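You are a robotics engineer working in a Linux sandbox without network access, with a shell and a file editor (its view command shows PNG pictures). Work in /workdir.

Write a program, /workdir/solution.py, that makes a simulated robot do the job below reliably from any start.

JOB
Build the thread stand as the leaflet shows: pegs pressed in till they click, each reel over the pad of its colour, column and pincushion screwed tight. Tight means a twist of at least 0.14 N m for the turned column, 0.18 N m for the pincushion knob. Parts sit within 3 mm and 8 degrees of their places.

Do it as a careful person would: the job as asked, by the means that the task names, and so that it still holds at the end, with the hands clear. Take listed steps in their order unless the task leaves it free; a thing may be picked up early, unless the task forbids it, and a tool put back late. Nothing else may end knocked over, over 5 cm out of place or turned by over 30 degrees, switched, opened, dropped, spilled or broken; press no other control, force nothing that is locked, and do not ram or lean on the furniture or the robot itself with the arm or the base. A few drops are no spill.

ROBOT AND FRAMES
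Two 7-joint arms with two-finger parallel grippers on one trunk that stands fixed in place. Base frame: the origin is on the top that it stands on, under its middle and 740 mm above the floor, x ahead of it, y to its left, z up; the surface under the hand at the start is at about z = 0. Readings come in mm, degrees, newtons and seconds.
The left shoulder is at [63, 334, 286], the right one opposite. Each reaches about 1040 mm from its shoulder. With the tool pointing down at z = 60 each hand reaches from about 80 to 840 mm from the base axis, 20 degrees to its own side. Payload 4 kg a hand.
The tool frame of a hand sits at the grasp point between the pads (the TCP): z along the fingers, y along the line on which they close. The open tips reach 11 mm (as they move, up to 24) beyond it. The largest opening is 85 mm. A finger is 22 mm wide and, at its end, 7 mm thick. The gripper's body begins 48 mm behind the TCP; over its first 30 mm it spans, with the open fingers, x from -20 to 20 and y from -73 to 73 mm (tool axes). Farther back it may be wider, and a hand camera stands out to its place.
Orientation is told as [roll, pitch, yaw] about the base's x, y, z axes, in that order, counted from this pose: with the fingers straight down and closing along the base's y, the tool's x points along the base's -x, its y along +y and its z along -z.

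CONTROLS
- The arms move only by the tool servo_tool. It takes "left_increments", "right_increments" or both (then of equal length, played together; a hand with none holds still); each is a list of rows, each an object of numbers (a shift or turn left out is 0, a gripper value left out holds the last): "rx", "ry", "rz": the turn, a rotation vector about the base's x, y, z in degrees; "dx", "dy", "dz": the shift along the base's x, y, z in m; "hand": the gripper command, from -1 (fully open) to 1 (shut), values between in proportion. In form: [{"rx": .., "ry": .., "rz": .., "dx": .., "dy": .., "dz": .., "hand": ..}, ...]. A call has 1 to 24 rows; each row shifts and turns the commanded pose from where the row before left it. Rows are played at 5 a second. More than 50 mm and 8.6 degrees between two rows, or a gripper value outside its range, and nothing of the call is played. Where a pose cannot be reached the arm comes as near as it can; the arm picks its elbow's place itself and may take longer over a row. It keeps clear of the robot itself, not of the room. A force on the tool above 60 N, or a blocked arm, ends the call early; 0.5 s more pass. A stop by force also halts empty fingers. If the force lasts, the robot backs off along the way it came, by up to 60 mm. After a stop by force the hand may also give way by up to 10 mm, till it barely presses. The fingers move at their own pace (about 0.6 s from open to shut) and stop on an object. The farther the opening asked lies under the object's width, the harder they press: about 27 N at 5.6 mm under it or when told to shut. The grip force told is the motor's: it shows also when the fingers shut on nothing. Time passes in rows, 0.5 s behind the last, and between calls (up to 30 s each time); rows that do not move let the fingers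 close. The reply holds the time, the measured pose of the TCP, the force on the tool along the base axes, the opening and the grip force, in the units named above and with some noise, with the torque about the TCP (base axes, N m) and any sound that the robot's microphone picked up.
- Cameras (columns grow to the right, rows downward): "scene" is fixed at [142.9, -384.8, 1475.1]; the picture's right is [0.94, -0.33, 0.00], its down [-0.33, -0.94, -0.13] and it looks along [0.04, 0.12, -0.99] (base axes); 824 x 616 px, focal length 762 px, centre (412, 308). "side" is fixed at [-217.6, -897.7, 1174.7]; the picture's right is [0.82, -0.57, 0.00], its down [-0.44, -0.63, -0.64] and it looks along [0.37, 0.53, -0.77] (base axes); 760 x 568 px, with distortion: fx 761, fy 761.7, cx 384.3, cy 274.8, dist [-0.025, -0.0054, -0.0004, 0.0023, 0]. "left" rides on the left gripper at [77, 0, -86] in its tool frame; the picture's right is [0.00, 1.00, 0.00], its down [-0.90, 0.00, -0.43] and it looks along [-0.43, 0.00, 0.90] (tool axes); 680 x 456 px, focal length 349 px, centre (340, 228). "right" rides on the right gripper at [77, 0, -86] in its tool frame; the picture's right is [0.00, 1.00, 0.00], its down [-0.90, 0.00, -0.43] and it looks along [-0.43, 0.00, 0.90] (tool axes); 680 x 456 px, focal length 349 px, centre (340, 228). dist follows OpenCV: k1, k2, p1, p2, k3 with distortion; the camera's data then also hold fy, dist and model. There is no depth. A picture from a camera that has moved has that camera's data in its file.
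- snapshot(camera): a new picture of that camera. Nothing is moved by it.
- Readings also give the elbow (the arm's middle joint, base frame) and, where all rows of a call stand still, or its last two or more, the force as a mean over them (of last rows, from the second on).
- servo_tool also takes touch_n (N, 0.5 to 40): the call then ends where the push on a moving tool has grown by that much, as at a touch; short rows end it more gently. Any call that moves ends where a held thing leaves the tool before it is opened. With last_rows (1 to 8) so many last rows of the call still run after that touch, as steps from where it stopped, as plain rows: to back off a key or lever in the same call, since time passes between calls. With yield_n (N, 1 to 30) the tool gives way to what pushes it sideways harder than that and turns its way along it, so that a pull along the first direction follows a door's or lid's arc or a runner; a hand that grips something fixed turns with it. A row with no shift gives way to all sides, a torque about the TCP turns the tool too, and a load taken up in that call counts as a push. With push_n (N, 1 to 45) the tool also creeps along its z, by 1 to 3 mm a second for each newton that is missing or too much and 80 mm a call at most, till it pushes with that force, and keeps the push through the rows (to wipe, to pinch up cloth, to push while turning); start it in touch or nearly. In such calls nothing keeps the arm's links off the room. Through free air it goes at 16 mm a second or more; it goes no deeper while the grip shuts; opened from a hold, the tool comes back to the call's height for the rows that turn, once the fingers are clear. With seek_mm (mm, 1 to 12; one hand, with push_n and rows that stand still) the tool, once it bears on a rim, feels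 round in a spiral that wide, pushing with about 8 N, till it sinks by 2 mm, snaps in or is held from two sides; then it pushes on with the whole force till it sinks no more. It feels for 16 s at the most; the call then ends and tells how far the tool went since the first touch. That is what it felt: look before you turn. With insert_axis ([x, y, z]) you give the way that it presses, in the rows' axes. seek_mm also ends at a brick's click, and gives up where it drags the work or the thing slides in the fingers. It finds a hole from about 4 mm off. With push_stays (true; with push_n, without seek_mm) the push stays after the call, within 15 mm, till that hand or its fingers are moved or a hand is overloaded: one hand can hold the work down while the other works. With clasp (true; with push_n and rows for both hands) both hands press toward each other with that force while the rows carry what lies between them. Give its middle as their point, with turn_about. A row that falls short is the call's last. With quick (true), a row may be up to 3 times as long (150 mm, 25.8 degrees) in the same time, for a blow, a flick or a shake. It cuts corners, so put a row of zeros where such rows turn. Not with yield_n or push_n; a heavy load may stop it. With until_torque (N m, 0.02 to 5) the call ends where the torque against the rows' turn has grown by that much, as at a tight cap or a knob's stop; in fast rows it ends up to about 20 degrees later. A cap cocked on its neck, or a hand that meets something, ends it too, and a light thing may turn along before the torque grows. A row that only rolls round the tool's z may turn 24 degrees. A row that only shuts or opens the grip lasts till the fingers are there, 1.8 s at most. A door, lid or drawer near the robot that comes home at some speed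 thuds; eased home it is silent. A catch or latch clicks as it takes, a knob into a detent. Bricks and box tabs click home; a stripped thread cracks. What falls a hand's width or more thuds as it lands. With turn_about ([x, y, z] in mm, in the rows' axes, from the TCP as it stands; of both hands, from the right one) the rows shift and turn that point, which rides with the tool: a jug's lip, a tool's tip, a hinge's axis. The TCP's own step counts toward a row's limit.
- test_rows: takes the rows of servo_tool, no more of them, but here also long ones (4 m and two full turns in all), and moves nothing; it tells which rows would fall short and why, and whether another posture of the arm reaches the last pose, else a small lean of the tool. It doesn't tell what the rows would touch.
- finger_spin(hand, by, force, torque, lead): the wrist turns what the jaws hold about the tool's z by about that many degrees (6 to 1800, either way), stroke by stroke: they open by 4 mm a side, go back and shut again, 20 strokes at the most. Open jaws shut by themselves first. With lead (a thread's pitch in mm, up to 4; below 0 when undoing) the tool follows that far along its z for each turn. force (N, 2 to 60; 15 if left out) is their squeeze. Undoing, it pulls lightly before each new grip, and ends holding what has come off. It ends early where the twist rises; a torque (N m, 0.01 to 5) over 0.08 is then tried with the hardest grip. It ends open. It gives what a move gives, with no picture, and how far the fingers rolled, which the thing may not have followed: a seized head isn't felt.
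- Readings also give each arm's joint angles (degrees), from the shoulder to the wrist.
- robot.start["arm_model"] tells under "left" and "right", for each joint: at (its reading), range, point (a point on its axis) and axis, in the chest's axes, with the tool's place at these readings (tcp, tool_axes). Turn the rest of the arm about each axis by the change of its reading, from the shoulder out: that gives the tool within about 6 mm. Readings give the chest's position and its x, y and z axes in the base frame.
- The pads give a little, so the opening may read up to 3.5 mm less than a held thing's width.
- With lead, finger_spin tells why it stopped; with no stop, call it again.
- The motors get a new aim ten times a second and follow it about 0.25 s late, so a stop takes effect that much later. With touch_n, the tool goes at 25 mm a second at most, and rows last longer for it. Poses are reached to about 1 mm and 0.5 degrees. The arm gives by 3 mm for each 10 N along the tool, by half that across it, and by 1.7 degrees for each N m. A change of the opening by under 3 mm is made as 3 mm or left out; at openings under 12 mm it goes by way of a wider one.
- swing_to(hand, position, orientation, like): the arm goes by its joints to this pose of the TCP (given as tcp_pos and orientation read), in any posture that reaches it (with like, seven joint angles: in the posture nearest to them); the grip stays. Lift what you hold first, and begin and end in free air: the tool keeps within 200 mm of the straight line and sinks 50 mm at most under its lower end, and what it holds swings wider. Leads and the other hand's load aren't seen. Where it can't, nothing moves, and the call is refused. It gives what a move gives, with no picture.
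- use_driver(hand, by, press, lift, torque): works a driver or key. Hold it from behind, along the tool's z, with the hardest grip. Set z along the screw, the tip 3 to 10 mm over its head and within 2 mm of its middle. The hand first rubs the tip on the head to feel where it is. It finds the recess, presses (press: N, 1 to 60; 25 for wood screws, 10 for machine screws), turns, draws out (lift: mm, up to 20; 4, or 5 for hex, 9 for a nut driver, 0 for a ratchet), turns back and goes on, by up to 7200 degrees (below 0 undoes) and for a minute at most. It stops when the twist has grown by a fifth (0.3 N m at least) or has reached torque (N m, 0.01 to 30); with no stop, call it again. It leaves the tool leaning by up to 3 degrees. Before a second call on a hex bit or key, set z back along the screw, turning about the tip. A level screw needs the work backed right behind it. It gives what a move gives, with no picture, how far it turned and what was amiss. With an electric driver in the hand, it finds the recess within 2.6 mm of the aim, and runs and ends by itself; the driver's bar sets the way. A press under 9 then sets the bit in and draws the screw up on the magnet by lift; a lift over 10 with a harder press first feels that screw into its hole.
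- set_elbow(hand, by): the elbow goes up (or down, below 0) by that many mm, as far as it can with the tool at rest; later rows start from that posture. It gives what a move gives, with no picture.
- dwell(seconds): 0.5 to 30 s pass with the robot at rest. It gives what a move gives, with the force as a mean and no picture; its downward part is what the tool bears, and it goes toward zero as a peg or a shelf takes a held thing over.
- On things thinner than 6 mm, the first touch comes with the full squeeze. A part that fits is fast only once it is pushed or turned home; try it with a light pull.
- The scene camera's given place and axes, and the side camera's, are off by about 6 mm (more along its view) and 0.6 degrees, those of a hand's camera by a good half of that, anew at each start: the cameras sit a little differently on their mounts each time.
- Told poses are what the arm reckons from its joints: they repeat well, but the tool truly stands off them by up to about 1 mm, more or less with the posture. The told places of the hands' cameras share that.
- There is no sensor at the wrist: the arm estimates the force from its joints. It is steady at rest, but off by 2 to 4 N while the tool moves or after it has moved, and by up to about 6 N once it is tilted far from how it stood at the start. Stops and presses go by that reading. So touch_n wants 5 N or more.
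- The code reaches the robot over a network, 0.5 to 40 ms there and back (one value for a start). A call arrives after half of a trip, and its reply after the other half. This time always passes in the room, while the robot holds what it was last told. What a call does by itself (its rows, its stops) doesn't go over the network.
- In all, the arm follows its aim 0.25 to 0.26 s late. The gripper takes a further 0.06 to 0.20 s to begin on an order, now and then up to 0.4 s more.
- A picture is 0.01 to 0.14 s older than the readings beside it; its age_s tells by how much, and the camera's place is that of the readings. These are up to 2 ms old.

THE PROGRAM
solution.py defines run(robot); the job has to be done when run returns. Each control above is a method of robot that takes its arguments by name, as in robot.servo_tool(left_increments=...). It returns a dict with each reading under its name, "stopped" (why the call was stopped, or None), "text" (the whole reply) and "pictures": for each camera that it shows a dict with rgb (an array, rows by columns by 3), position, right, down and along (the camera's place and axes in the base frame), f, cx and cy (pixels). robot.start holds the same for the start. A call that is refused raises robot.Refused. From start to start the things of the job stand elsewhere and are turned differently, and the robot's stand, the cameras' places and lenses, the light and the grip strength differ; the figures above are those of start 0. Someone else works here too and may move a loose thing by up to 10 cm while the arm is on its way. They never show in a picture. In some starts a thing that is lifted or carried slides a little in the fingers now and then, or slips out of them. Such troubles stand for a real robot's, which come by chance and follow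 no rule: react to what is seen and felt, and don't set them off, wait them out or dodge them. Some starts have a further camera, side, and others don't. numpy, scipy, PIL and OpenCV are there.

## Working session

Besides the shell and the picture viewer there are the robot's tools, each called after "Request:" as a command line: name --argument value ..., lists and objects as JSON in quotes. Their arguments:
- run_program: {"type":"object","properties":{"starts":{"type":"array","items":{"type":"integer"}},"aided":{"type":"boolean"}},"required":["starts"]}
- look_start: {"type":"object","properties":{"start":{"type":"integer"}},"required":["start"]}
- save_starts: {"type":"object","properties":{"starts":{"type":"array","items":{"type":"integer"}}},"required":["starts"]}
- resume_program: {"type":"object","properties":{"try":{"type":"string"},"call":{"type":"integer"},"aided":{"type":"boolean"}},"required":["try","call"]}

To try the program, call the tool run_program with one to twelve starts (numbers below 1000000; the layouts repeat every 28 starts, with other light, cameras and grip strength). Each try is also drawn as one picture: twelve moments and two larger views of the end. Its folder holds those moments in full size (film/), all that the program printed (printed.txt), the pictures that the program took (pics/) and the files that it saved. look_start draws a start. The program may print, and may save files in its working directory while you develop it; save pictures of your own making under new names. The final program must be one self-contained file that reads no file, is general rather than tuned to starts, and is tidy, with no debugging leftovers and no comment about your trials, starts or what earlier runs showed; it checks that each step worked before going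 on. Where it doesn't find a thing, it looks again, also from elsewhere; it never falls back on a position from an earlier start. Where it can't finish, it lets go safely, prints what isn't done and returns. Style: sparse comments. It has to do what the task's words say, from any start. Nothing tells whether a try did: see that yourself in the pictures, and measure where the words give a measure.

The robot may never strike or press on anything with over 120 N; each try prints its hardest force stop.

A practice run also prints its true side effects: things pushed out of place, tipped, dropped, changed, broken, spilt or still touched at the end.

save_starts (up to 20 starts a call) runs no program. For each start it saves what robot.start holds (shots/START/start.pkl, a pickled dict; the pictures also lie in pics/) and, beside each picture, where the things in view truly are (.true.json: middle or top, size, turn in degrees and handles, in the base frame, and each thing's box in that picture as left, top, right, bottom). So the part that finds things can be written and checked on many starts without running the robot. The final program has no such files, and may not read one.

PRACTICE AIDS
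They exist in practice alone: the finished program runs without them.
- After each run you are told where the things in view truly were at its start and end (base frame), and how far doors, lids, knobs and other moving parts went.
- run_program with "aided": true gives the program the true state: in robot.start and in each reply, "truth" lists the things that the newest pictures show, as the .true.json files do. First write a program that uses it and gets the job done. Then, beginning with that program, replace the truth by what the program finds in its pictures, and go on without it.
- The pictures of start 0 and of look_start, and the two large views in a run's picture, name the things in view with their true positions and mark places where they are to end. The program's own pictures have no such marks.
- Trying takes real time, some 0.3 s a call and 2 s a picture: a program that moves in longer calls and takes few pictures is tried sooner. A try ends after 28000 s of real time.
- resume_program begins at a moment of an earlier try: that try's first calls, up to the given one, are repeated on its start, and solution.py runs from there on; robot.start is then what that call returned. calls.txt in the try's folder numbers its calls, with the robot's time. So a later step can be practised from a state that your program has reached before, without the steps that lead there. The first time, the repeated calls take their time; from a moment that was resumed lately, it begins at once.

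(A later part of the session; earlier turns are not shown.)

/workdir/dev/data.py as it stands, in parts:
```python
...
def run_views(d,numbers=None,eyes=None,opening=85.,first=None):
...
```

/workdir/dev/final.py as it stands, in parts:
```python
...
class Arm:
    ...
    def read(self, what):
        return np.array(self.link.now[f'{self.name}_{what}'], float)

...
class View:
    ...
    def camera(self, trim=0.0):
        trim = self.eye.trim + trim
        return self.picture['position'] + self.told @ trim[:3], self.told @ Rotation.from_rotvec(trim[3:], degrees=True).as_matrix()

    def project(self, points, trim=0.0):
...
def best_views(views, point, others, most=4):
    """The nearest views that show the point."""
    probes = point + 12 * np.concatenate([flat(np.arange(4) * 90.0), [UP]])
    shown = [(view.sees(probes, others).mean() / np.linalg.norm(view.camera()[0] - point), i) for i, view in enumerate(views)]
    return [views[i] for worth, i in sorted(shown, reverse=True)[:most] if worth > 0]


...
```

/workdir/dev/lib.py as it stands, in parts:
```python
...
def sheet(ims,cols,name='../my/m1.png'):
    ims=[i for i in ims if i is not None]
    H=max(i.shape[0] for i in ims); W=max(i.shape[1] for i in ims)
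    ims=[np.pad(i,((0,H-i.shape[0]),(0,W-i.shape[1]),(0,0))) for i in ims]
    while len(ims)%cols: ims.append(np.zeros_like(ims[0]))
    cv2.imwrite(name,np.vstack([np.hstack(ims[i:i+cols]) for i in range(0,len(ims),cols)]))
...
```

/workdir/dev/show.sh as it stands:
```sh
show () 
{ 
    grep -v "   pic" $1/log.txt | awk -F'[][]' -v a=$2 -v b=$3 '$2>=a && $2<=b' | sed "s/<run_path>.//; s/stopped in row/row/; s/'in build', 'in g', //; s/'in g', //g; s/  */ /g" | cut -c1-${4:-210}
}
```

```bash
cd /workdir/dev; cat > t20.py <<'E'
exec(open('lib.py').read())
ims=[]
for d,pt in (('81',(225,-418,50)),('81',(226,-163,4)),('80',(191,189,60)),('83',(130,594,13)),('86',(251,-404,12)),('79',(226,189,60))):
    n=len(glob.glob(f'../runs/014_start{d}/pics/*.png'))-4
    eyes,views=run_views('014_start'+d,range(n-13,n+1)); pt=np.array(pt,float)
    for v in (best_views(views,pt,[],3)*3)[:3]:
        uv=v.project(pt).round().astype(int); r=int(349*(110 if d=='79' else 70)/np.linalg.norm(v.camera()[0]-pt))
        im=cv2.getRectSubPix(v.rgb[:,:,::-1].copy(),(2*r,2*r),tuple(map(float,uv))); ims.append(cv2.resize(im,(225,225),interpolation=cv2.INTER_CUBIC))
sheet(ims,6)
E
python t20.py
```

```text
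(no output)
```

View /workdir/my/m1.png

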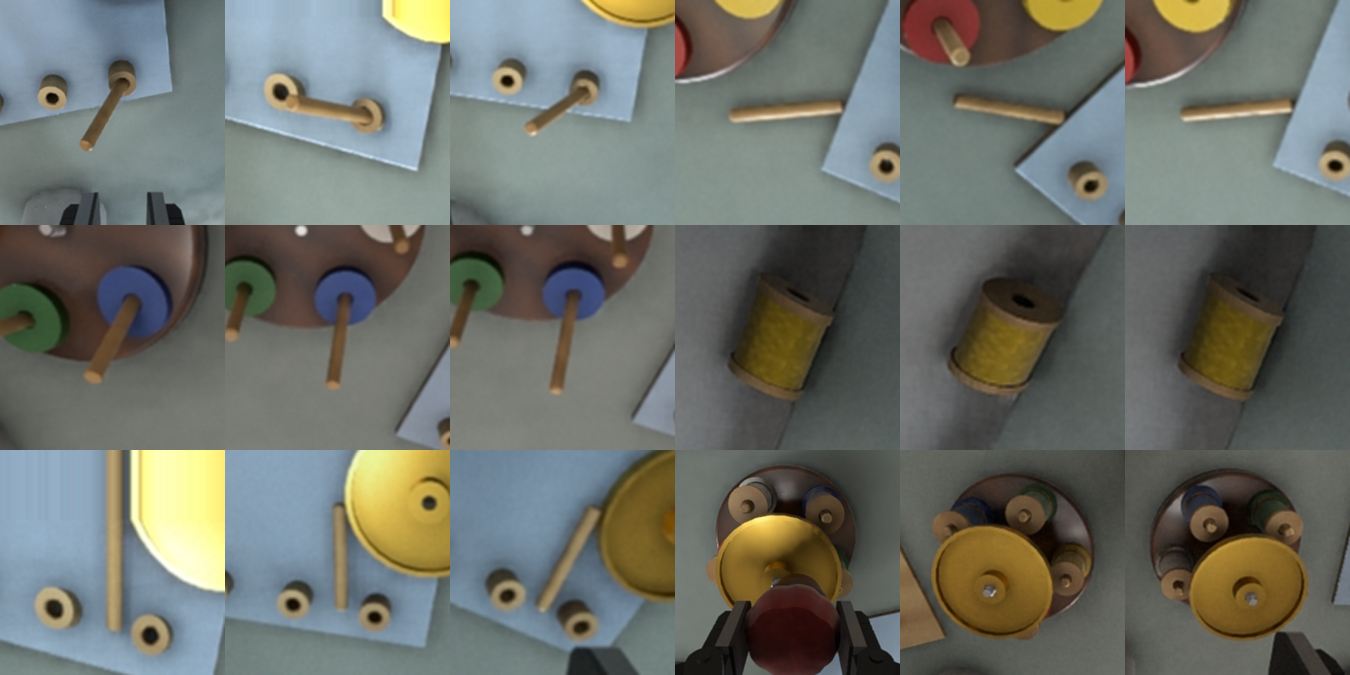

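```bash
cd /workdir/runs; for s in 80 81; do grep -B13 "not in its place" 014_start$s/log.txt | grep -v -E "   pic|TROUBLE" | sed "s/stopped in row/row/; s/  */ /g" | cut -c1-175; echo; done; . ../dev/show.sh; grep -A14 -m1 "foot is not to be" 014_start79/log.txt | grep -v "   pic" | cut -c1-120;  grep -E "foot foot|TROUBLE|held knob" 014_start79/log.txt | tail -22 | head -12 | cut -c1-140
```

```text
[649] refit peg [ 294.3 -224.3 3.7] t89.8 err [ 1.3 -12.3 -0.3] tt90 S0.58 moved [-0.7 0.7 -0.3] 2
[654] #396 servo_tool r {'touch_n': 7.0} [ 294. -191.2 26.9] F [-0.4 -1. -0.6] Tz 0.17 w 20.5 
[657] #400 servo_tool r {'touch_n': 5.0} [ 294.6 -191. 26.5] F [-0.4 -0.5 -1.6] Tz 0.15 w 20.5 row 4 (right hand): the force on the tool changed by as much as 
[669] carried [204.7 191.3 22. ] spin 180.0 w 7.6 q [ 95. 57. -18. 86. 70. 86. 33.]
[669] held peg [204.1 191.7 89.6] t0.6 err [ 1.1 0.7 -12.4] tt0 base [47.3 0.2 54.2] was [46.2 0. 54.5] tilt -60.7 [0.68, 0.62, 0.62, 0.53, 0.54, 0.69]
[669] foot foot [240.2 237. 17.5] t0.0 err [ 4.2 2. -0.5] tt0 turn 18.6 [0.56] 
[672] #408 servo_tool r {'touch_n': 7.0} [184. 192.3 103.1] F [2.8 3.2 1.6] Tz -0.35 w 7.6 
[676] #412 servo_tool r {'touch_n': 7.0} [183.8 191.7 88. ] F [1. 0.7 4.7] Tz -0.10 w 7.6 
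[681] foot foot [240. 237.1 17.5] t0.0 err [ 4. 2.1 -0.5] tt0 turn 18.5 [0.72] 
[681] height 28.6 peg [208. 191.6 62.6] t0.0 err [17. 2.6 2.6] tt25 [0.35, 0.38, 0.41]

[193] held peg [ 290.7 -124.3 90.8] t0.6 err [ 5.7 -8.3 -2.2] tt9 base [-0.1 -0.8 65.2] was [-0.6 -0.4 65.2] tilt -0.9 [0.46]
[193] foot foot [290.8 -70.9 17.5] t0.0 err [ 0.8 0.1 -0.5] tt0 turn -161.0 [0.92] 
[195] #110 servo_tool l {'touch_n': 7.0} [ 290.6 -126. 100.7] F [-0.1 -0.1 1.4] Tz 0.17 w 7.5 
[199] #114 servo_tool l {'touch_n': 7.0} [ 291.2 -128.3 96.4] F [0.3 0.4 1. ] Tz 0.05 w 7.5 row 4 (left hand): the force on the tool changed by as much as w 
[200] held peg [ 291.8 -126.8 90.5] t0.5 err [ 6.8 -8.8 -1.5] tt9 base [ 0.5 -1.1 65.1] was [-0.1 -0.8 65.1] tilt -1.3 [0.46]
[200] foot foot [290.9 -70.8 17.5] t0.0 err [ 0.9 0.2 -0.5] tt0 turn -161.0 [0.93] 
[202] #118 servo_tool l {'touch_n': 7.0} [ 291.7 -126.3 100.4] F [1.8 0.5 0.2] Tz 0.20 w 7.5 
[206] #122 servo_tool l {'touch_n': 7.0} [ 292.4 -127.6 96. ] F [ 0. -0.7 1.8] Tz -0.04 w 7.5 row 4 (left hand): the force on the tool changed by as much as w 
[218] #123 servo_tool l {'push_n': 10.0, 'seek_mm': 5.0, 'insert_axis': [0, 0, -1]} [ 285.8 -131.2 82.2] F [-0.1 0.5 1.3] Tz 0.02 w 7.5 row 4 (left hand): it sank and bears ag
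[222] foot foot [290.8 -70.8 17.5] t0.0 err [ 0.8 0.2 -0.5] tt0 turn -161.0 [0.95] 
[222] height 29.3 peg [ 291.7 -125.9 63.3] t0.0 err [65.7 38.1 59.3] tt90 [0.17, 0.16, 0.22]

[1006] TROUBLE <run_path>.Trouble: the foot is not to be seen ['in build', 'in g', 'in survey']
[1006] SURVEY call 551
[1022]    #554 swing_to l {} [205.   45.5 265.2] F [ 1.6 -0.7 -0.1] Tz 0.09 w 85.2   
[1038]    #571 swing_to l {} [314.5 454.8 265.3] F [ 0.6  0.4 -2. ] Tz 0.15 w 85.2   
[1040]   foot foot [236.  191.   17.5] t0.0 err [10.   2.  -0.5] tt0 turn 170.0 [0.42] 
[1099]   foot foot [241.  190.   17.5] t0.0 err [15.   1.  -0.5] tt0 turn 160.0 [0.35] 
[1099]   foot foot [241.  190.   17.5] t0.0 err [15.   1.  -0.5] tt0 turn 160.0 [0.35] 
[1116]   held knob [241.1 189.7 180.9] t0.2 err [ 0.1  0.7 -0.1] tt1 base [ 0.5  0.3 43.6] was [ 0.8  0.4 43.8] tilt 0.2 [0.71, 0.73, 0.4, 0
[1116]   foot foot [241.  190.   17.5] t0.0 err [15.   1.  -0.5] tt0 turn 160.0 [0.17] 
[1116] TROUBLE <run_path>.Trouble: the foot is not where it was ['in build', 'in g', 'in install', 'in mount', 'in aim_at']
[1146]   foot foot [246.  189.   17.5] t0.0 err [20.   0.  -0.5] tt0 turn 170.0 [0.33] 
[1146]   foot foot [246.  189.   17.5] t0.0 err [20.   0.  -0.5] tt0 turn 170.0 [0.31] 
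[1161]   held knob [245.7 189.  181.2] t0.0 err [0.7 1.  0.2] tt1 base [ 0.5  0.2 43.4] was [ 0.5  0.3 43.6] tilt 0.2 [0.7, 0.7, 0.47, 0.41,
[1161]   foot foot [246.  189.   17.5] t0.0 err [20.   0.  -0.5] tt0 turn 170.0 [0.15] 
[1161] TROUBLE <run_path>.Trouble: the foot is not where it was ['in build', 'in g', 'in install', 'in mount', 'in aim_at']
[1187]   foot foot [236.  196.   17.5] t0.0 err [10.   7.  -0.5] tt0 turn 170.0 [0.42] 
[1187]   foot foot [236.  196.   17.5] t0.0 err [10.   7.  -0.5] tt0 turn 170.0 [0.36] 
```

```bash
cd /workdir/dev; ls -la; wc -l p*.py; cat mk.sh; cat p1_geom.py
```

```text
total 2744
drwxr-xr-x 2 agent agent    4096 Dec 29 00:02 .
drwxr-xr-x 8 agent agent    4096 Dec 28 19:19 ..
-rw-r--r-- 1 agent agent    4013 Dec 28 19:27 base0.py
-rw-r--r-- 1 agent agent 2402597 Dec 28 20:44 colours.pkl
-rw-r--r-- 1 agent agent    1872 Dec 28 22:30 data.py
-rw-r--r-- 1 agent agent    4487 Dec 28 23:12 dbg.py
-rw-r--r-- 1 agent agent    1289 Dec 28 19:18 e1.py
-rw-r--r-- 1 agent agent    1574 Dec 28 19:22 e2.py
-rw-r--r-- 1 agent agent     823 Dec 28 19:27 e3.py
-rw-r--r-- 1 agent agent    1522 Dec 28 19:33 e4.py
-rw-r--r-- 1 agent agent     645 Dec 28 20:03 e5.py
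-rw-r--r-- 1 agent agent    1490 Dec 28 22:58 e6.py
-rw-r--r-- 1 agent agent    2854 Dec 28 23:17 f1.out
-rw-r--r-- 1 agent agent    2805 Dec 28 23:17 f2.out
-rw-r--r-- 1 agent agent    3564 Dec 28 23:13 fake.py
-rw-r--r-- 1 agent agent   83962 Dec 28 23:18 final.py
-rw-r--r-- 1 agent agent    1412 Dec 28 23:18 inject.py
-rw-r--r-- 1 agent agent    1796 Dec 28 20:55 lib.py
-rw-r--r-- 1 agent agent    1518 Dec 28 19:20 meas.py
-rwxr-xr-x 1 agent agent     356 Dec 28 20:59 mk.sh
-rw-r--r-- 1 agent agent     681 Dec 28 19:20 mont.py
-rw-r--r-- 1 agent agent    1148 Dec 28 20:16 ortho.py
-rw-r--r-- 1 agent agent    9846 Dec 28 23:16 p1_geom.py
-rw-r--r-- 1 agent agent    8622 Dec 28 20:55 p2a_view.py
-rw-r--r-- 1 agent agent   15167 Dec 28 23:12 p2b_find.py
-rw-r--r-- 1 agent agent    3878 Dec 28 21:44 p2c_scene.py
-rw-r--r-- 1 agent agent   11718 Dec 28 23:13 p3_arm.py
-rw-r--r-- 1 agent agent   11077 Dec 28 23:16 p4_plan.py
-rw-r--r-- 1 agent agent   23654 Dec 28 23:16 p5_job.py
-rwxr-xr-x 1 agent agent     113 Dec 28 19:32 pr.sh
-rw-r--r-- 1 agent agent    2704 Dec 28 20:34 s1.py
-rw-r--r-- 1 agent agent    3356 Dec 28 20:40 shapefit.py
-rw-r--r-- 1 agent agent     213 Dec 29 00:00 show.sh
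-rw-r--r-- 1 agent agent     671 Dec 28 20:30 t0.py
-rw-r--r-- 1 agent agent     573 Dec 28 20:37 t1.py
-rw-r--r-- 1 agent agent    1602 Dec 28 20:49 t10.py
-rw-r--r-- 1 agent agent    1137 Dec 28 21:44 t11.py
-rw-r--r-- 1 agent agent    1176 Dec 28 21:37 t12.py
-rw-r--r-- 1 agent agent     562 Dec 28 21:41 t13.py
-rw-r--r-- 1 agent agent    1471 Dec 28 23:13 t14.py
-rw-r--r-- 1 agent agent     398 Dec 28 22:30 t15.py
-rw-r--r-- 1 agent agent    1558 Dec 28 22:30 t16.py
-rw-r--r-- 1 agent agent     443 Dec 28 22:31 t17.py
-rw-r--r-- 1 agent agent     349 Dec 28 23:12 t18.py
-rw-r--r-- 1 agent agent    2770 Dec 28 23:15 t19.py
-rw-r--r-- 1 agent agent    2095 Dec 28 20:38 t2.py
-rw-r--r-- 1 agent agent     638 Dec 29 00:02 t20.py
-rw-r--r-- 1 agent agent     764 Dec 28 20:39 t3.py
-rw-r--r-- 1 agent agent    1234 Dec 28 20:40 t4.py
-rw-r--r-- 1 agent agent    3399 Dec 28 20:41 t5.py
-rw-r--r-- 1 agent agent    7323 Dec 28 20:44 t6.out
-rw-r--r-- 1 agent agent    3273 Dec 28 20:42 t6.py
-rw-r--r-- 1 agent agent     376 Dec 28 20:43 t7.py
-rw-r--r-- 1 agent agent    1065 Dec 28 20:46 t8.py
-rw-r--r-- 1 agent agent     415 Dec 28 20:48 t9.py
-rw-r--r-- 1 agent agent    1445 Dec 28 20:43 t_plan.py
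-rw-r--r-- 1 agent agent    2120 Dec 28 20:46 truthlib.py
-rw-r--r-- 1 agent agent   17821 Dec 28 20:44 worlds.pkl
  222 p1_geom.py
  158 p2a_view.py
  287 p2b_find.py
   87 p2c_scene.py
  242 p3_arm.py
  205 p4_plan.py
  497 p5_job.py
 1698 total
#!/bin/bash
cd /workdir/dev; cat p1_geom.py p3_arm.py p2a_view.py p2b_find.py p2c_scene.py p4_plan.py p5_job.py > final.py
if [ "$1" = final ]; then cp final.py ../solution.py; else cat final.py dbg.py > ../solution.py; fi
python -m pyflakes ../solution.py 2>/dev/null || python -c "compile(open('../solution.py').read(),'s','exec')"; wc -l ../solution.py
"""Builds the thread stand: five pegs, five reels, the column, the pin dish and the pincushion knob.

Lengths are in mm, angles in degrees. Every part is a solid of revolution, placed by the middle of its
underside (base) and its axis. A pose of a hand is a pair (TCP position, matrix of the tool's axes).
"""
import collections
import itertools

import cv2
import numpy as np
from scipy import ndimage
from scipy.optimize import linear_sum_assignment
from scipy.spatial.transform import Rotation

UP, SIDEWAYS = np.array([0.0, 0.0, 1.0]), np.array([0.0, 1.0, 0.0])
LEVEL = np.diag([-1.0, 1.0, -1.0])
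DOWNWARD = np.diag([1.0, -1.0, -1.0])

COLOURS = ('red', 'yellow', 'green', 'blue', 'white')
BOARD_TOP = 8.0
FOOT_RADIUS, FOOT_TOP, STUD_TOP = 78.0, 22.0, 35.0
PAD_CIRCLE, PAD_TOP = 55.0, 32.0
PITCH = 1.25

# log red/green, log blue/green and log brightness over the table's; then the spreads of saturation, hue and brightness
MATERIALS = {
    'table': (-0.08, 0.00, -0.05, 0.02, 0.02, 0.30), 'tray': (-0.13, 0.15, 0.10, 0.025, 0.02, 0.30),
    'wood': (0.18, -0.30, -0.10, 0.06, 0.03, 0.35), 'walnut': (0.15, -0.02, -0.75, 0.11, 0.09, 0.30),
    'brass': (0.22, -0.80, -0.15, 0.22, 0.06, 0.45), 'steel': (0.00, 0.03, -0.05, 0.04, 0.04, 0.40),
    'hole': (0.20, -0.30, -1.60, 0.40, 0.35, 0.50), 'red': (0.72, -0.06, -0.70, 0.24, 0.07, 0.35),
    'yellow': (0.20, -0.85, -0.50, 0.25, 0.05, 0.35), 'green': (-0.30, -0.40, -0.80, 0.16, 0.10, 0.35),
    'blue': (-0.18, 0.45, -0.80, 0.14, 0.09, 0.38), 'white': (0.04, -0.06, -0.10, 0.05, 0.03, 0.35),
    'red pad': (0.82, 0.00, -0.25, 0.18, 0.03, 0.25), 'yellow pad': (0.17, -0.93, 0.08, 0.22, 0.04, 0.20),
    'green pad': (-0.43, -0.39, -0.35, 0.13, 0.04, 0.25), 'blue pad': (-0.28, 0.52, -0.25, 0.11, 0.04, 0.22),
    'white pad': (0.00, 0.00, 0.38, 0.025, 0.025, 0.18)}


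class Trouble(Exception):
    """A step did not work, but may on another attempt."""


class Stopped(Trouble):
    """An arm met something where free air was expected."""


class GiveUp(Exception):
    """The job cannot be finished."""


def unit(v):
    return v / np.linalg.norm(v, axis=-1, keepdims=True)


def about(axis, degrees):
    return Rotation.from_rotvec(np.multiply.outer(degrees, axis), degrees=True).as_matrix()


def rotvec(R):
    return Rotation.from_matrix(R).as_rotvec(degrees=True)


def angle(a, b):
    return np.degrees(np.arccos(np.clip(np.dot(a, b), -1, 1)))


def wrap(degrees):
    return (degrees + 180) % 360 - 180


def heading(v):
    return np.degrees(np.arctan2(v[..., 1], v[..., 0]))


def flat(degrees):
    a = np.radians(degrees)
    return np.stack([np.cos(a), np.sin(a), np.zeros_like(a)], -1)


def gap(a, b):
    return np.linalg.norm((np.asarray(a) - b)[..., :2], axis=-1)


def frame(axis):
    """Axes whose z is the given one and whose y is level."""
    y = np.cross(UP, axis)
    y = unit(y) if np.linalg.norm(y) > 1e-6 else SIDEWAYS
    return np.column_stack([np.cross(y, axis), y, axis])


def align(a, b):
    """The smallest turn that takes direction a to direction b."""
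    n = np.cross(a, b)
    return about(unit(n), angle(a, b)) if np.linalg.norm(n) > 1e-9 else np.eye(3)


class Shape:
    """Outline: (radius, height, material up to the next corner), from the underside out, up and in.

    key: the material to search for; lies: its tilt when on its side; seats: heights at which the pads can take it,
    the usual one first; width: what the jaws then read; leans: how far the tool may lean from its axis when upright.
    """

    def __init__(self, outline, key=None, lies=None, seats=(), width=None, leans=(0,)):
        self.corners = np.array([c[:2] for c in outline], float)
        self.materials = [c[2] for c in outline[:-1]]
        self.radius, self.height = self.corners.max(0)
        self.key, self.lies = key, lies
        self.seats, self.width, self.leans = seats, width, leans
        self.reversible = np.allclose(self.corners[::-1] * [1, -1] + [0, self.height], self.corners)
        slopes = heading(np.diff(self.corners, axis=0))
        self.rims = [corner for i, corner in enumerate(self.corners[1:-1])
                     if wrap(slopes[i + 1] - slopes[i]) > 38 or self.materials[i] != self.materials[i + 1]]
        self.cloud = self.surface(7.0)[0]
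        self.patches = self.surface(np.clip(self.radius / 4, 3.0, 10.0))
        self.section = np.zeros((int(self.height * 5) + 5, int(self.radius * 5) + 5), np.uint8)
        cv2.fillPoly(self.section, [np.round(self.corners * 5 + [0, 1]).astype(np.int32)], 1)
        self.section = cv2.erode(self.section, np.ones((3, 3), np.uint8)).astype(bool)

    def contains(self, local):
        rows, columns = self.section.shape
        return self.section[np.clip(local[..., 2] * 5 + 1.5, 0, rows - 1).astype(int),
                            np.minimum(np.hypot(local[..., 0], local[..., 1]) * 5 + 0.5, columns - 1).astype(int)]

    def surface(self, step):
        """Points, normals, areas and material numbers, about a step apart."""
        out = []
        for i, (a, b) in enumerate(zip(self.corners, self.corners[1:])):
            length = np.linalg.norm(b - a)
            rings = int(np.ceil(length / step))
            out_r, out_z = (b - a)[::-1] * [1, -1] / length
            for k in range(rings):
                r, z = a + (b - a) * (k + 0.5) / rings
                n = max(6, int(2 * np.pi * r / step))
                ring = flat((np.arange(n) + k % 2 / 2) * 360 / n)
                out.append((ring * r + UP * z, ring * out_r + UP * out_z, np.full(n, 2 * np.pi * r * length / rings / n),
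                            np.full(n, list(MATERIALS).index(self.materials[i]))))
        return [np.concatenate(column) for column in zip(*out)]


def reel_shape(colour):
    return Shape([(0, 0.8, 'hole'), (4.3, 0.8, 'wood'), (16, 0, 'wood'), (16, 5, 'wood'), (14.8, 5, colour), (14.8, 41, 'wood'),
                  (16, 41, 'wood'), (16, 46, 'wood'), (4.3, 45.2, 'hole'), (0, 45.2, None)],
                 key=colour, lies=90.0, seats=(32, 23, 39), width=32, leans=(0, 10, 20, 30, 45, 60))


PEG = Shape([(0, 0, 'wood'), (2.8, 0, 'wood'), (4, 1.2, 'wood'), (4, 66.8, 'wood'), (2.8, 68, 'wood'), (0, 68, None)],
            key='wood', lies=90.0, seats=(54, 34, 40, 47, 60, 66), width=8, leans=(0, 10, 20, 30, 40))
SOCKET = Shape([(0, 0, 'wood'), (9.5, 0, 'wood'), (9.5, 16, 'wood'), (5.1, 16, 'hole'), (0, 16, None)])
COLUMN = Shape([(0, 0, 'walnut'), (11.8, 0, 'walnut'), (11.8, 16, 'walnut'), (8.8, 22, 'walnut'), (8.8, 45, 'walnut'),
                (12.2, 52, 'walnut'), (12.2, 85, 'walnut'), (3.9, 85, 'steel'), (3.9, 109, 'steel'), (0, 109, None)],
               key='walnut', lies=90.0, seats=(72, 58, 65, 80, 8), width=24.7, leans=(0, 10, 20, 30))
DISH = Shape([(0, 0, 'hole'), (4.1, 0, 'brass'), (48, 0, 'brass'), (48, 9, 'brass'), (45, 9, 'brass'), (45, 3, 'brass'),
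              (12, 3, 'brass'), (12, 16, 'brass'), (4.1, 16, 'hole'), (0, 16, None)],
             key='brass', seats=(12,), width=24, leans=(0, 8, 15))
KNOB = Shape([(0, 0, 'walnut'), (14.7, 0, 'walnut'), (14.7, 12, 'walnut'), (17.6, 12, 'walnut'), (17.6, 21.5, 'red'),
              (23.2, 33, 'red'), (19.8, 45, 'red'), (9.5, 49.5, 'red'), (0, 50, None)],
             key='red', lies=76.0, seats=(35,), width=46, leans=(0, 10, 20))
DISC = Shape([(0, 0, 'walnut'), (77.6, 0, 'walnut'), (77.6, 18.5, 'walnut'), (71, FOOT_TOP, 'walnut'), (3.9, FOOT_TOP, 'steel'),
              (3.9, STUD_TOP, 'steel'), (0, STUD_TOP, None)], key='walnut')
REELS = {c: reel_shape(c) for c in COLOURS}
PADS = {c: Shape([(0, 0, c), (19.6, 0, c), (19.6, 10, c + ' pad'), (4.1, 9.2, 'hole'), (0, 9.2, None)]) for c in COLOURS}


class Thing:
    def __init__(self, name, shape, base, axis=UP):
        self.name, self.shape = name, shape
        self.base, self.axis = np.array(base, float), np.array(axis, float)

    def at(self, base, axis=None):
        return Thing(self.name, self.shape, base, self.axis if axis is None else axis)

    def carried(self, pose):
        return self.at(pose[0] + pose[1] @ self.base, pose[1] @ self.axis)

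    def relative(self, pose):
        return self.at((self.base - pose[0]) @ pose[1], self.axis @ pose[1])

    def flipped(self):
        return self.at(self.top, -self.axis)

    @property
    def top(self):
        return self.base + self.axis * self.shape.height

    @property
    def middle(self):
        return self.base + self.axis * self.shape.height / 2

    @property
    def tilt(self):
        return angle(self.axis, UP)

    def cloud(self):
        return self.base + self.shape.cloud @ frame(self.axis).T

    def hides(self, points, eye):
        """Which of the points lie behind this thing, seen from the eye."""
        axes = frame(self.axis)
        local, rays = (points - self.base) @ axes, unit(eye - points) @ axes
        reach = np.hypot(self.shape.radius, self.shape.height / 2)
        offset = UP * self.shape.height / 2 - local
        nearest = (offset * rays).sum(1)
        hidden = ((offset ** 2).sum(1) - nearest ** 2 < reach ** 2) & (nearest > -reach)
        steps = np.maximum(nearest[hidden] - reach, 0.8)[:, None] + np.arange(0, 2 * reach, 1.5)
        hidden[hidden] = self.shape.contains(local[hidden, None] + rays[hidden, None] * steps[..., None]).any(1)
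        return hidden


class Foot:
    """The foot's middle on the table and the heading of its first pad."""

    def __init__(self, base, turn):
        self.base, self.turn = np.array(base, float), turn

    def place(self, colour=None):
        if colour is None:
            return self.base.copy()
        return self.base + PAD_CIRCLE * flat(self.turn + 72.0 * COLOURS.index(colour))

    def pieces(self):
        pads = [Thing(c + ' pad', PADS[c], self.place(c) + UP * FOOT_TOP) for c in COLOURS]
        return [Thing('foot', DISC, self.base)] + pads
```

```bash
cd /workdir/dev; cat p3_arm.py p2a_view.py
```

```text
# ---------------------------------------------------------------- arms

UPPER_ARM, FOREARM, WRIST = 420.8, 314.3, 309.5
JAW_SPAN = 85.0


def tip_reach(opening):
    """How far the fingertips lie beyond the TCP."""
    return np.sqrt(57.0 ** 2 - (opening / 2 - 5.5) ** 2) - 33.0


def hand_boxes(opening, closing_to=None):
    """Low and high corners, in tool axes with y mirrored, of the room that fingers, body and camera take."""
    closing_to = opening if closing_to is None else closing_to
    inner, outer, tip, back = closing_to / 2, opening / 2, tip_reach(closing_to), tip_reach(opening)
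    boxes = np.array([[-11, inner, back - 18, 11, outer + 8, tip],
                      [-12, inner, back - 40, 12, outer + 16, back - 18],
                      [-20, inner, -50, 20, outer + 31, back - 40],
                      [-20, 0, -78, 20, max(outer + 31, 60), -48],
                      [-44, 0, -130, 44, 62, -78],
                      [-47, 0, -350, 47, 47, -130],
                      [30, 0, -122, 105, 25, -66],
                      [30, 0, -205, 85, 50, -140]], float)
    return boxes[:, :3], boxes[:, 3:]


def box_corners(box):
    low, high = np.asarray(box)[..., None, :]
    return low + np.array(list(itertools.product((0, 1), repeat=3))) * (high - low)


def box_distance(points, boxes):
    """Distance of points in tool axes to each box."""
    q = np.concatenate([points[:, :1], np.abs(points[:, 1:2]), points[:, 2:]], 1)[:, None]
    return np.linalg.norm(np.maximum(np.maximum(boxes[0] - q, q - boxes[1]), 0), axis=2)


def upright(point, turn):
    """The pose with the fingers straight down and the camera toward the given heading."""
    return np.array(point, float), about(UP, float(turn)) @ DOWNWARD


def tube(a, b, radius, step=18.0):
    a, b = np.array(a, float), np.array(b, float)
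    ring = flat(np.linspace(0, 360, int(6.3 * radius / step), endpoint=False)) @ frame(unit(b - a)).T * radius
    line = np.linspace(a, b, int(np.linalg.norm(b - a) / step) + 2)
    return (line[:, None] + ring).reshape(-1, 3)


def trunk(arms):
    """The robot's fixed parts, as convex clouds."""
    plate = np.mgrid[-110:76:15.4, -30:31:15, 85:131:15].reshape(3, -1).T
    posts = [tube(arm.shoulder * [1, 1, 0], arm.shoulder + UP * 50, 52) for arm in arms]
    return posts + [tube([0, 0, 0], [0, 0, 85], 48), plate, tube([0, 0, 130], [-150, 0, 800], 24)]


class Link:
    """The robot's calls, with its newest readings and whether a click has been heard."""

    def __init__(self, robot):
        self.robot, self.now, self.clicked = robot, dict(robot.start), False

    def call(self, name, **arguments):
        reply = getattr(self.robot, name)(**arguments)
        self.now.update(reply)
        self.clicked |= any(line.startswith('heard') and ('snap' in line or 'click' in line) for line in reply['text'].splitlines())
        return reply


class Arm:
    def __init__(self, link, name):
        self.link, self.name = link, name
        self.side = 1 if name == 'left' else -1
        chest = np.array(link.now['chest position'])
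        self.shoulder = np.append(link.now['arm_model'][name]['point'][0][:2], 0) + chest
        self.aim = self.pose
        self.opening = self.read('width')
        self.held = None
        self.parked = False

    def read(self, what):
        return np.array(self.link.now[f'{self.name}_{what}'], float)

    @property
    def pose(self):
        return self.read('tcp_pos'), Rotation.from_euler('xyz', self.read('orientation'), degrees=True).as_matrix() @ LEVEL

    def posture(self, p, R):
        """Joint angles with the elbow straight up, and where the elbow and wrist then lie."""
        wrist = p - WRIST * R[..., 2]
        w = wrist - self.shoulder
        r, d = np.hypot(w[..., 0], w[..., 1]), np.linalg.norm(w, axis=-1)
        bend = 180 - np.degrees(np.arccos(np.clip((UPPER_ARM ** 2 + FOREARM ** 2 - d ** 2) / (2 * UPPER_ARM * FOREARM), -1, 1)))
        lean = np.degrees(np.arctan2(r, w[..., 2]) - np.arccos(np.clip((UPPER_ARM ** 2 + d ** 2 - FOREARM ** 2) / (2 * UPPER_ARM * d), -1, 1)))
        turn = about(UP, heading(w))
        M = np.swapaxes(turn @ about(SIDEWAYS, lean + bend), -1, -2) @ R
        q5, q7 = heading(M[..., 2]), wrap(np.degrees(np.arctan2(M[..., 2, 1], -M[..., 2, 0])) - 180)
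        q6 = np.degrees(np.arccos(np.clip(M[..., 2, 2], -1, 1)))
        s = self.side
        joints = np.stack([-s * heading(w), lean, 0 * lean, bend, s * q5, q6, s * q7], -1)
        return joints, self.shoulder + UPPER_ARM * (turn @ about(SIDEWAYS, lean))[..., 2], wrist

    def body(self, pose=None):
        """Upper arm, forearm, wrist and hand as convex clouds, at a pose or as they are now."""
        p, R = pose or self.pose
        _, elbow, wrist = self.posture(p, R)
        elbow = elbow if pose else self.read('elbow')
        hand = np.mgrid[-45:106:15, -60:61:15, -205:25:19].reshape(3, -1).T
        hand = hand[(hand[:, 0] < 25) | (hand[:, 2] < -65)]
        return [tube(self.shoulder, elbow, 55), tube(elbow, wrist, 55), tube(wrist, p - 130 * R[:, 2], 50), p + hand @ R.T]

    def strain(self, p, R):
        """A cost that grows toward the joints' limits and is infinite beyond them."""
        q, _, wrist = self.posture(p, R)
        slack = np.stack([140 - abs(q[..., 0]), q[..., 1] + 25, 143 - q[..., 3], q[..., 3] - 18, 110 - abs(q[..., 4]),
                          q[..., 5] - 10, 113 - q[..., 5], 165 - abs(q[..., 6]), gap(wrist, self.shoulder) / 4 - 25], -1)
        scale = np.array([20, 10, 5, 10, 30, 8, 8, 25, 10])
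        return np.where(slack.min(-1) > 0, np.exp(-np.maximum(slack, 0) / scale).sum(-1), np.inf)

    def polar(self, pose):
        """The wrist's distance and heading from the shoulder, the TCP's height, the tool's two tilts and its roll."""
        p, R = pose
        w = p - WRIST * R[:, 2] - self.shoulder
        local = about(UP, -heading(w)) @ R
        tilt = align(-UP, local[:, 2])
        return np.array([np.hypot(*w[:2]), heading(w), p[2], *rotvec(tilt)[:2], heading((tilt.T @ local)[:, 0])])

    def from_polar(self, v):
        R = about(UP, v[1]) @ Rotation.from_rotvec([v[3], v[4], 0], degrees=True).as_matrix() @ about(UP, v[5]) @ DOWNWARD
        p = self.shoulder + v[0] * flat(v[1]) + WRIST * R[:, 2]
        return np.array([p[0], p[1], v[2]]), R

    def arc(self, a, b):
        """Poses from a to b along which the wrist goes round the shoulder and no joint winds up."""
        def between(t):
            v = start + (end - start) * t
            half = np.radians(np.clip(end[1] - start[1], -140, 140)) / 2
            v[0] = max(v[0] * np.cos(half) / np.cos((2 * t - 1) * half), min(v[0], 280))
            return self.from_polar(v)

        start, end = self.polar(a), self.polar(b)
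        fine = [between(t) for t in np.linspace(0, 1, 13)]
        steps = [max(np.linalg.norm(q[0] - p[0]) / 42, np.linalg.norm(rotvec(q[1] @ p[1].T)) / 7.5, 1e-6) for p, q in zip(fine, fine[1:])]
        count = np.cumsum([0] + steps)
        marks = np.linspace(0, count[-1], int(np.ceil(count[-1])) + 1)[1:]
        return [between(t) for t in np.interp(marks, count, np.linspace(0, 1, 13))]

    @staticmethod
    def line(a, b, step=45.0, turn=8.0):
        shift, spin = b[0] - a[0], rotvec(b[1] @ a[1].T)
        n = int(np.ceil(max(np.linalg.norm(shift) / step, np.linalg.norm(spin) / turn, 1e-6)))
        return [(a[0] + shift * k / n, Rotation.from_rotvec(spin * k / n, degrees=True).as_matrix() @ a[1]) for k in range(1, n + 1)]

    def rows(self, poses):
        return [dict(zip(('dx', 'dy', 'dz', 'rx', 'ry', 'rz'), map(float, [*(b[0] - a[0]) / 1000, *rotvec(b[1] @ a[1].T)])))
                for a, b in zip([self.aim] + poses, poses)]

    def can_follow(self, poses):
        keys = [poses[i] for i in np.unique(np.linspace(0, len(poses) - 1, 24).round().astype(int))]
        try:
            return 'fall short' not in self.link.call('test_rows', **{self.name + '_increments': self.rows(keys)})['text']
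        except self.link.robot.Refused:
            return False

    def follow(self, poses, opening=None, **options):
        """Plays the poses; returns why it stopped early, or None."""
        self.parked = False
        poses = [pose for a, b in zip([self.aim] + poses, poses) for pose in self.line(a, b, 49.0, 8.4)]
        for i in range(0, len(poses), 24):
            rows = self.rows(poses[i:i + 24])
            if opening is not None:
                self.opening = opening
                rows[0]['hand'] = float(np.clip(1 - 2 * opening / JAW_SPAN, -1, 1))
            stopped = self.link.call('servo_tool', **{self.name + '_increments': rows}, **options)['stopped']
            self.aim = self.pose if stopped or 'push_n' in options else poses[i:i + 24][-1]
            if stopped:
                return stopped
        return None

    def travel(self, poses, opening=None):
        """Goes through free air and comes to rest."""
        stopped = self.follow(poses + poses[-1:], opening)
        if stopped:
            raise Stopped(f'the {self.name} arm {stopped.split(";")[0]}')
        miss = np.linalg.norm(self.pose[0] - poses[-1][0])
        if miss > 2.5 or np.linalg.norm(rotvec(self.pose[1] @ poses[-1][1].T)) > 1.5:
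            self.aim = self.pose
            if miss > 25 or self.follow(self.line(self.aim, poses[-1]) + poses[-1:]) or np.linalg.norm(self.pose[0] - poses[-1][0]) > 4:
                self.aim = self.pose
                raise Trouble(f'the {self.name} arm fell short')

    def shifted(self, by):
        return self.aim[0] + by, self.aim[1]

    def settle(self, pose, point, within=0.3):
        """Trims the aim until a point fixed in the tool is measured to lie where it would at the pose."""
        for _ in range(3):
            p, R = self.pose
            miss = pose[0] + pose[1] @ point - p - R @ point
            if np.linalg.norm(miss * [1, 1, 0.4]) < within:
                return
            self.follow([self.shifted(np.clip(miss, -6, 6))])

    def jaws(self, opening):
        self.follow([self.aim], opening)
        for _ in range(2):
            if abs(self.read('width') - opening) < 2.5 or (opening == 0 and self.read('grasp_force') > 12):
                break
            self.follow([self.aim] * 2)
        return float(self.read('width'))

    @staticmethod
    def grips(shape, width):
        return shape.width - (6 if shape is KNOB else 4) < width < shape.width + 3

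    def spin(self, **arguments):
        reply = self.link.call('finger_spin', hand=self.name, **arguments)
        self.aim, self.opening = self.pose, float(self.read('width'))
        return reply

    def swing(self, pose):
        """Takes the pose with the elbow up, whatever the posture was."""
        self.link.call('swing_to', hand=self.name, position=pose[0].tolist(), like=self.posture(*pose)[0].tolist(),
                       orientation=Rotation.from_matrix(pose[1] @ LEVEL).as_euler('xyz', degrees=True).tolist())
        self.aim = pose if np.linalg.norm(self.pose[0] - pose[0]) < 2.5 else self.pose

    def unwind(self):
        """Rolls the hand back from the end of its range."""
        p, R = self.aim
        roll = self.read('joint angles')[6]
        if abs(roll) > 120:
            self.follow([(p, R @ about(UP, -self.side * roll * share)) for share in (0.35, 0.7, 0.7)])

    def straighten(self):
        """Brings the elbow back up, since it drifts as the arm moves."""
        drift = abs(self.read('joint angles') - self.posture(*self.aim)[0]).max()
        if drift > 30 and self.aim[0][2] > 215 and not self.held:
            self.swing(self.aim)
        elif 30 < drift < 85:
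            self.link.call('set_elbow', hand=self.name, by=200)


# ---------------------------------------------------------------- cameras

class Eye:
    """What is learnt about a hand's camera: how it sits off its told place, and its colour cast."""

    def __init__(self):
        self.trim = np.zeros(6)
        self.tints = np.zeros((160, 160))
        self.level = np.log(125.0)


class View:
    """A hand camera's picture. Its maps (clear, labels, odds) have half the picture's size."""

    def __init__(self, picture, eye, pose, opening, bodies):
        self.picture, self.eye, self.pose, self.opening = picture, eye, pose, opening
        self.rgb = picture['rgb']
        self.size = np.array(self.rgb.shape[1::-1])
        self.told = np.column_stack([picture[k] for k in ('right', 'down', 'along')])
        fingers = [pose[0] + box_corners(corners) @ pose[1].T for corners in self.hand()]
        self.clear = ~self.silhouette(fingers + bodies, 3)
        self.clear[[0, -1]] = self.clear[:, [0, -1]] = False
        self.labels = self.odds = None

    def silhouette(self, bodies, border):
        mask = np.zeros(self.size[::-1] // 2, np.uint8)
        for body in bodies:
            body = body[(body - self.picture['position']) @ self.told[:, 2] > 10]
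            if len(body) > 2:
                cv2.fillConvexPoly(mask, cv2.convexHull((self.project(body) // 2).astype(np.int32)), 1)
        return cv2.dilate(mask, np.ones((border, border), np.uint8)).astype(bool)

    def hand(self):
        low, high = hand_boxes(self.opening)
        return [np.array([a, b]) * [1, side, 1] for a, b in zip(low[:4], high[:4]) for side in (1, -1)]

    def camera(self, trim=0.0):
        trim = self.eye.trim + trim
        return self.picture['position'] + self.told @ trim[:3], self.told @ Rotation.from_rotvec(trim[3:], degrees=True).as_matrix()

    def project(self, points, trim=0.0):
        place, axes = self.camera(trim)
        q, lens = (points - place) @ axes, self.picture
        x, y = (np.clip(q[..., i] / np.maximum(q[..., 2], 1), -5, 5) for i in (0, 1))
        if lens.get('dist') is not None:
            k1, k2, p1, p2, k3 = lens['dist']
            r2 = np.minimum(x * x + y * y, 2)
            k = 1 + r2 * (k1 + r2 * (k2 + r2 * k3))
            x, y = x * k + 2 * p1 * x * y + p2 * (r2 + 2 * x * x), y * k + p1 * (r2 + 2 * y * y) + 2 * p2 * x * y
        return np.stack([x * lens['f'] + lens['cx'] - 0.5, y * lens.get('fy', lens['f']) + lens['cy'] - 0.5], -1)

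    def below(self, height):
        """Where each pixel's ray meets a level plane."""
        place, axes = self.camera()
        rows, columns = 2 * np.indices(self.clear.shape, np.float32) + 1
        lens = self.picture
        rays = np.dstack([columns - lens['cx'], rows - lens['cy'], 0 * rows + lens['f']]) @ axes.T.astype(np.float32)
        return place.astype(np.float32) + rays * np.float32(place[2] - height) / np.maximum(-rays[..., 2:], 1)

    def cells(self, uv):
        """The maps' rows and columns at these picture points."""
        return tuple(np.moveaxis(np.clip((uv + 0.5) // 2, 0, self.size // 2 - 1).astype(int), -1, 0)[::-1])

    def sees(self, points, things):
        """Which points are in the picture and hidden by neither the hand nor the things."""
        place = self.camera()[0]
        uv = self.project(points)
        seen = ((uv > 4) & (uv < self.size - 5)).all(1)
        start, rays = (place - self.pose[0]) @ self.pose[1], (points - place) @ self.pose[1]
        for corners in self.hand():
            cuts = (corners[:, None] - start) / np.where(abs(rays) < 1e-9, 1e-9, rays)
            enter, leave = cuts.min(0).max(1), cuts.max(0).min(1)
            seen &= ~((enter < leave) & (enter < 1) & (leave > 0))
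        for thing in things:
            if seen.any():
                seen[seen] = ~thing.hides(points[seen], place)
        return seen

    def edges(self, uv, normals, reach):
        """Contrast along each normal, in steps of half a pixel."""
        steps = np.arange(-reach - 1, reach + 1.01, 0.5)
        across = normals[:, ::-1] * [1, -1]
        lines = (uv[:, None, None] + across[:, None, None] * np.array([-1.0, 0, 1])[:, None, None]
                 + normals[:, None, None] * steps[:, None]).astype(np.float32)
        colours = cv2.remap(self.rgb, lines.reshape(len(uv), -1, 2), None, cv2.INTER_CUBIC, borderMode=cv2.BORDER_REPLICATE)
        colours = colours.reshape(len(uv), 3, -1, 3).mean(1) @ np.array([[1 / 3, 1.3, 0], [1 / 3, -1.3, -1.3], [1 / 3, 0, 1.3]])
        change = colours[:, 4:] - colours[:, :-4]
        return steps[2:-2], np.linalg.norm(change, axis=2) / (colours[..., 0].mean(1, keepdims=True) + 25)


def contour(thing, place, step):
    """Points and tangents of the rims and of the outline, seen from a place."""
    axes, shape = frame(thing.axis), thing.shape
    eye = (place - thing.base) @ axes
    points, tangents = [], []
    for r, z in shape.rims:
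        n = int(np.clip(2 * np.pi * r / step, 10, 72))
        turns = (np.arange(n) + 0.5) * 360 / n
        points.append(flat(turns) * r + UP * z)
        tangents.append(flat(turns + 90))
    for a, b in zip(shape.corners, shape.corners[1:]):
        dr, dz = b - a
        cosine = (a[0] + dr / dz * (eye[2] - a[1])) / max(np.hypot(*eye[:2]), 1e-6) if dz > 2 else 1
        if abs(cosine) < 0.97:
            n = int(np.ceil(dz / step))
            r, z = (a + (b - a) * ((np.arange(n) + 0.5) / n)[:, None]).T
            for out in flat(heading(eye) + np.degrees(np.arccos(cosine)) * np.array([1, -1])):
                points.append(out * r[:, None] + UP * z[:, None])
                tangents.append(np.tile(unit(out * dr + UP * dz), (n, 1)))
    return thing.base + np.concatenate(points) @ axes.T, np.concatenate(tangents) @ axes.T


def fit(build, spread, views, others=(), slack=3.0, trimmed=False):
    """Moves the things that build(x) gives until their contours lie on the pictures' edges.

    x starts at zero with the given spread; if trimmed, its last six numbers adjust the camera.
    Returns x, its uncertainty, and the share of the contours that found an edge.
    """
    spread = np.array(spread, float)
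    x, nudges = np.zeros(len(spread)), np.diag(np.full(len(spread), 0.05))
    for width in slack * np.array([1, 0.7, 0.45, 0.3, 0, 0]):
        variants = [(build(v), v[-6:] if trimmed else 0.0) for v in [x, *(x + nudges)]]
        things, trim = variants[0]
        found = []
        for view in views:
            place = view.camera(trim)[0]
            scale = view.picture['f'] / np.linalg.norm(things[0].middle - place)
            lines = [contour(thing, place, 5 / scale) for thing in things]
            points, tangents = (np.concatenate(column) for column in zip(*lines))
            seen = view.sees(points, [*things, *others])
            if seen.sum() < 8:
                continue
            uv = np.array([view.project(np.concatenate([new.base + (line[0] - old.base) @ align(old.axis, new.axis).T
                                                        for line, old, new in zip(lines, things, moved)])[seen], shift)
                           for moved, shift in variants])
            normals = unit(view.project(points[seen] + tangents[seen] * 0.2, trim) - uv[0])[:, ::-1] * [1, -1]
            blur = max(width * scale, 1.0)
            steps, contrast = view.edges(uv[0], normals, np.ceil(2 * blur) + 1)
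            inner = contrast[:, 1:-1]
            peaks = (inner >= contrast[:, :-2]) & (inner >= contrast[:, 2:])
            best = (peaks * np.sqrt(inner) * np.exp(-0.5 * (steps[1:-1] / blur) ** 2)).argmax(1) + 1
            before, at, after = (contrast[np.arange(len(best)), best + k] for k in (-1, 0, 1))
            miss = steps[best] + 0.25 * np.clip((after - before) / np.maximum(2 * at - before - after, 1e-6), -1, 1)
            strength = np.clip((at - 0.04) / 0.15, 0, 1) * peaks.any(1)
            found.append((((uv[1:] - uv[0]) * normals).sum(2).T / 0.05, miss, strength, np.full(len(miss), 0.6 * blur)))
        if not found:
            return x, spread, 0.0
        slopes, miss, strength, scatter = (np.concatenate(column) for column in zip(*found))
        change = np.zeros(len(x))
        for _ in range(4):
            weights = strength / (scatter ** 2 + (miss - slopes @ change) ** 2) / 3
            firmness = slopes.T @ (slopes * weights[:, None]) + np.diag(spread ** -2)
            change = np.linalg.solve(firmness, slopes.T @ (weights * miss) - x / spread ** 2)
        x = x + change
    support = np.mean(np.minimum(2 * strength, 1) * (abs(miss - slopes @ change) < 1.0))
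    return x, np.sqrt(np.diag(np.linalg.inv(firmness))), support
```

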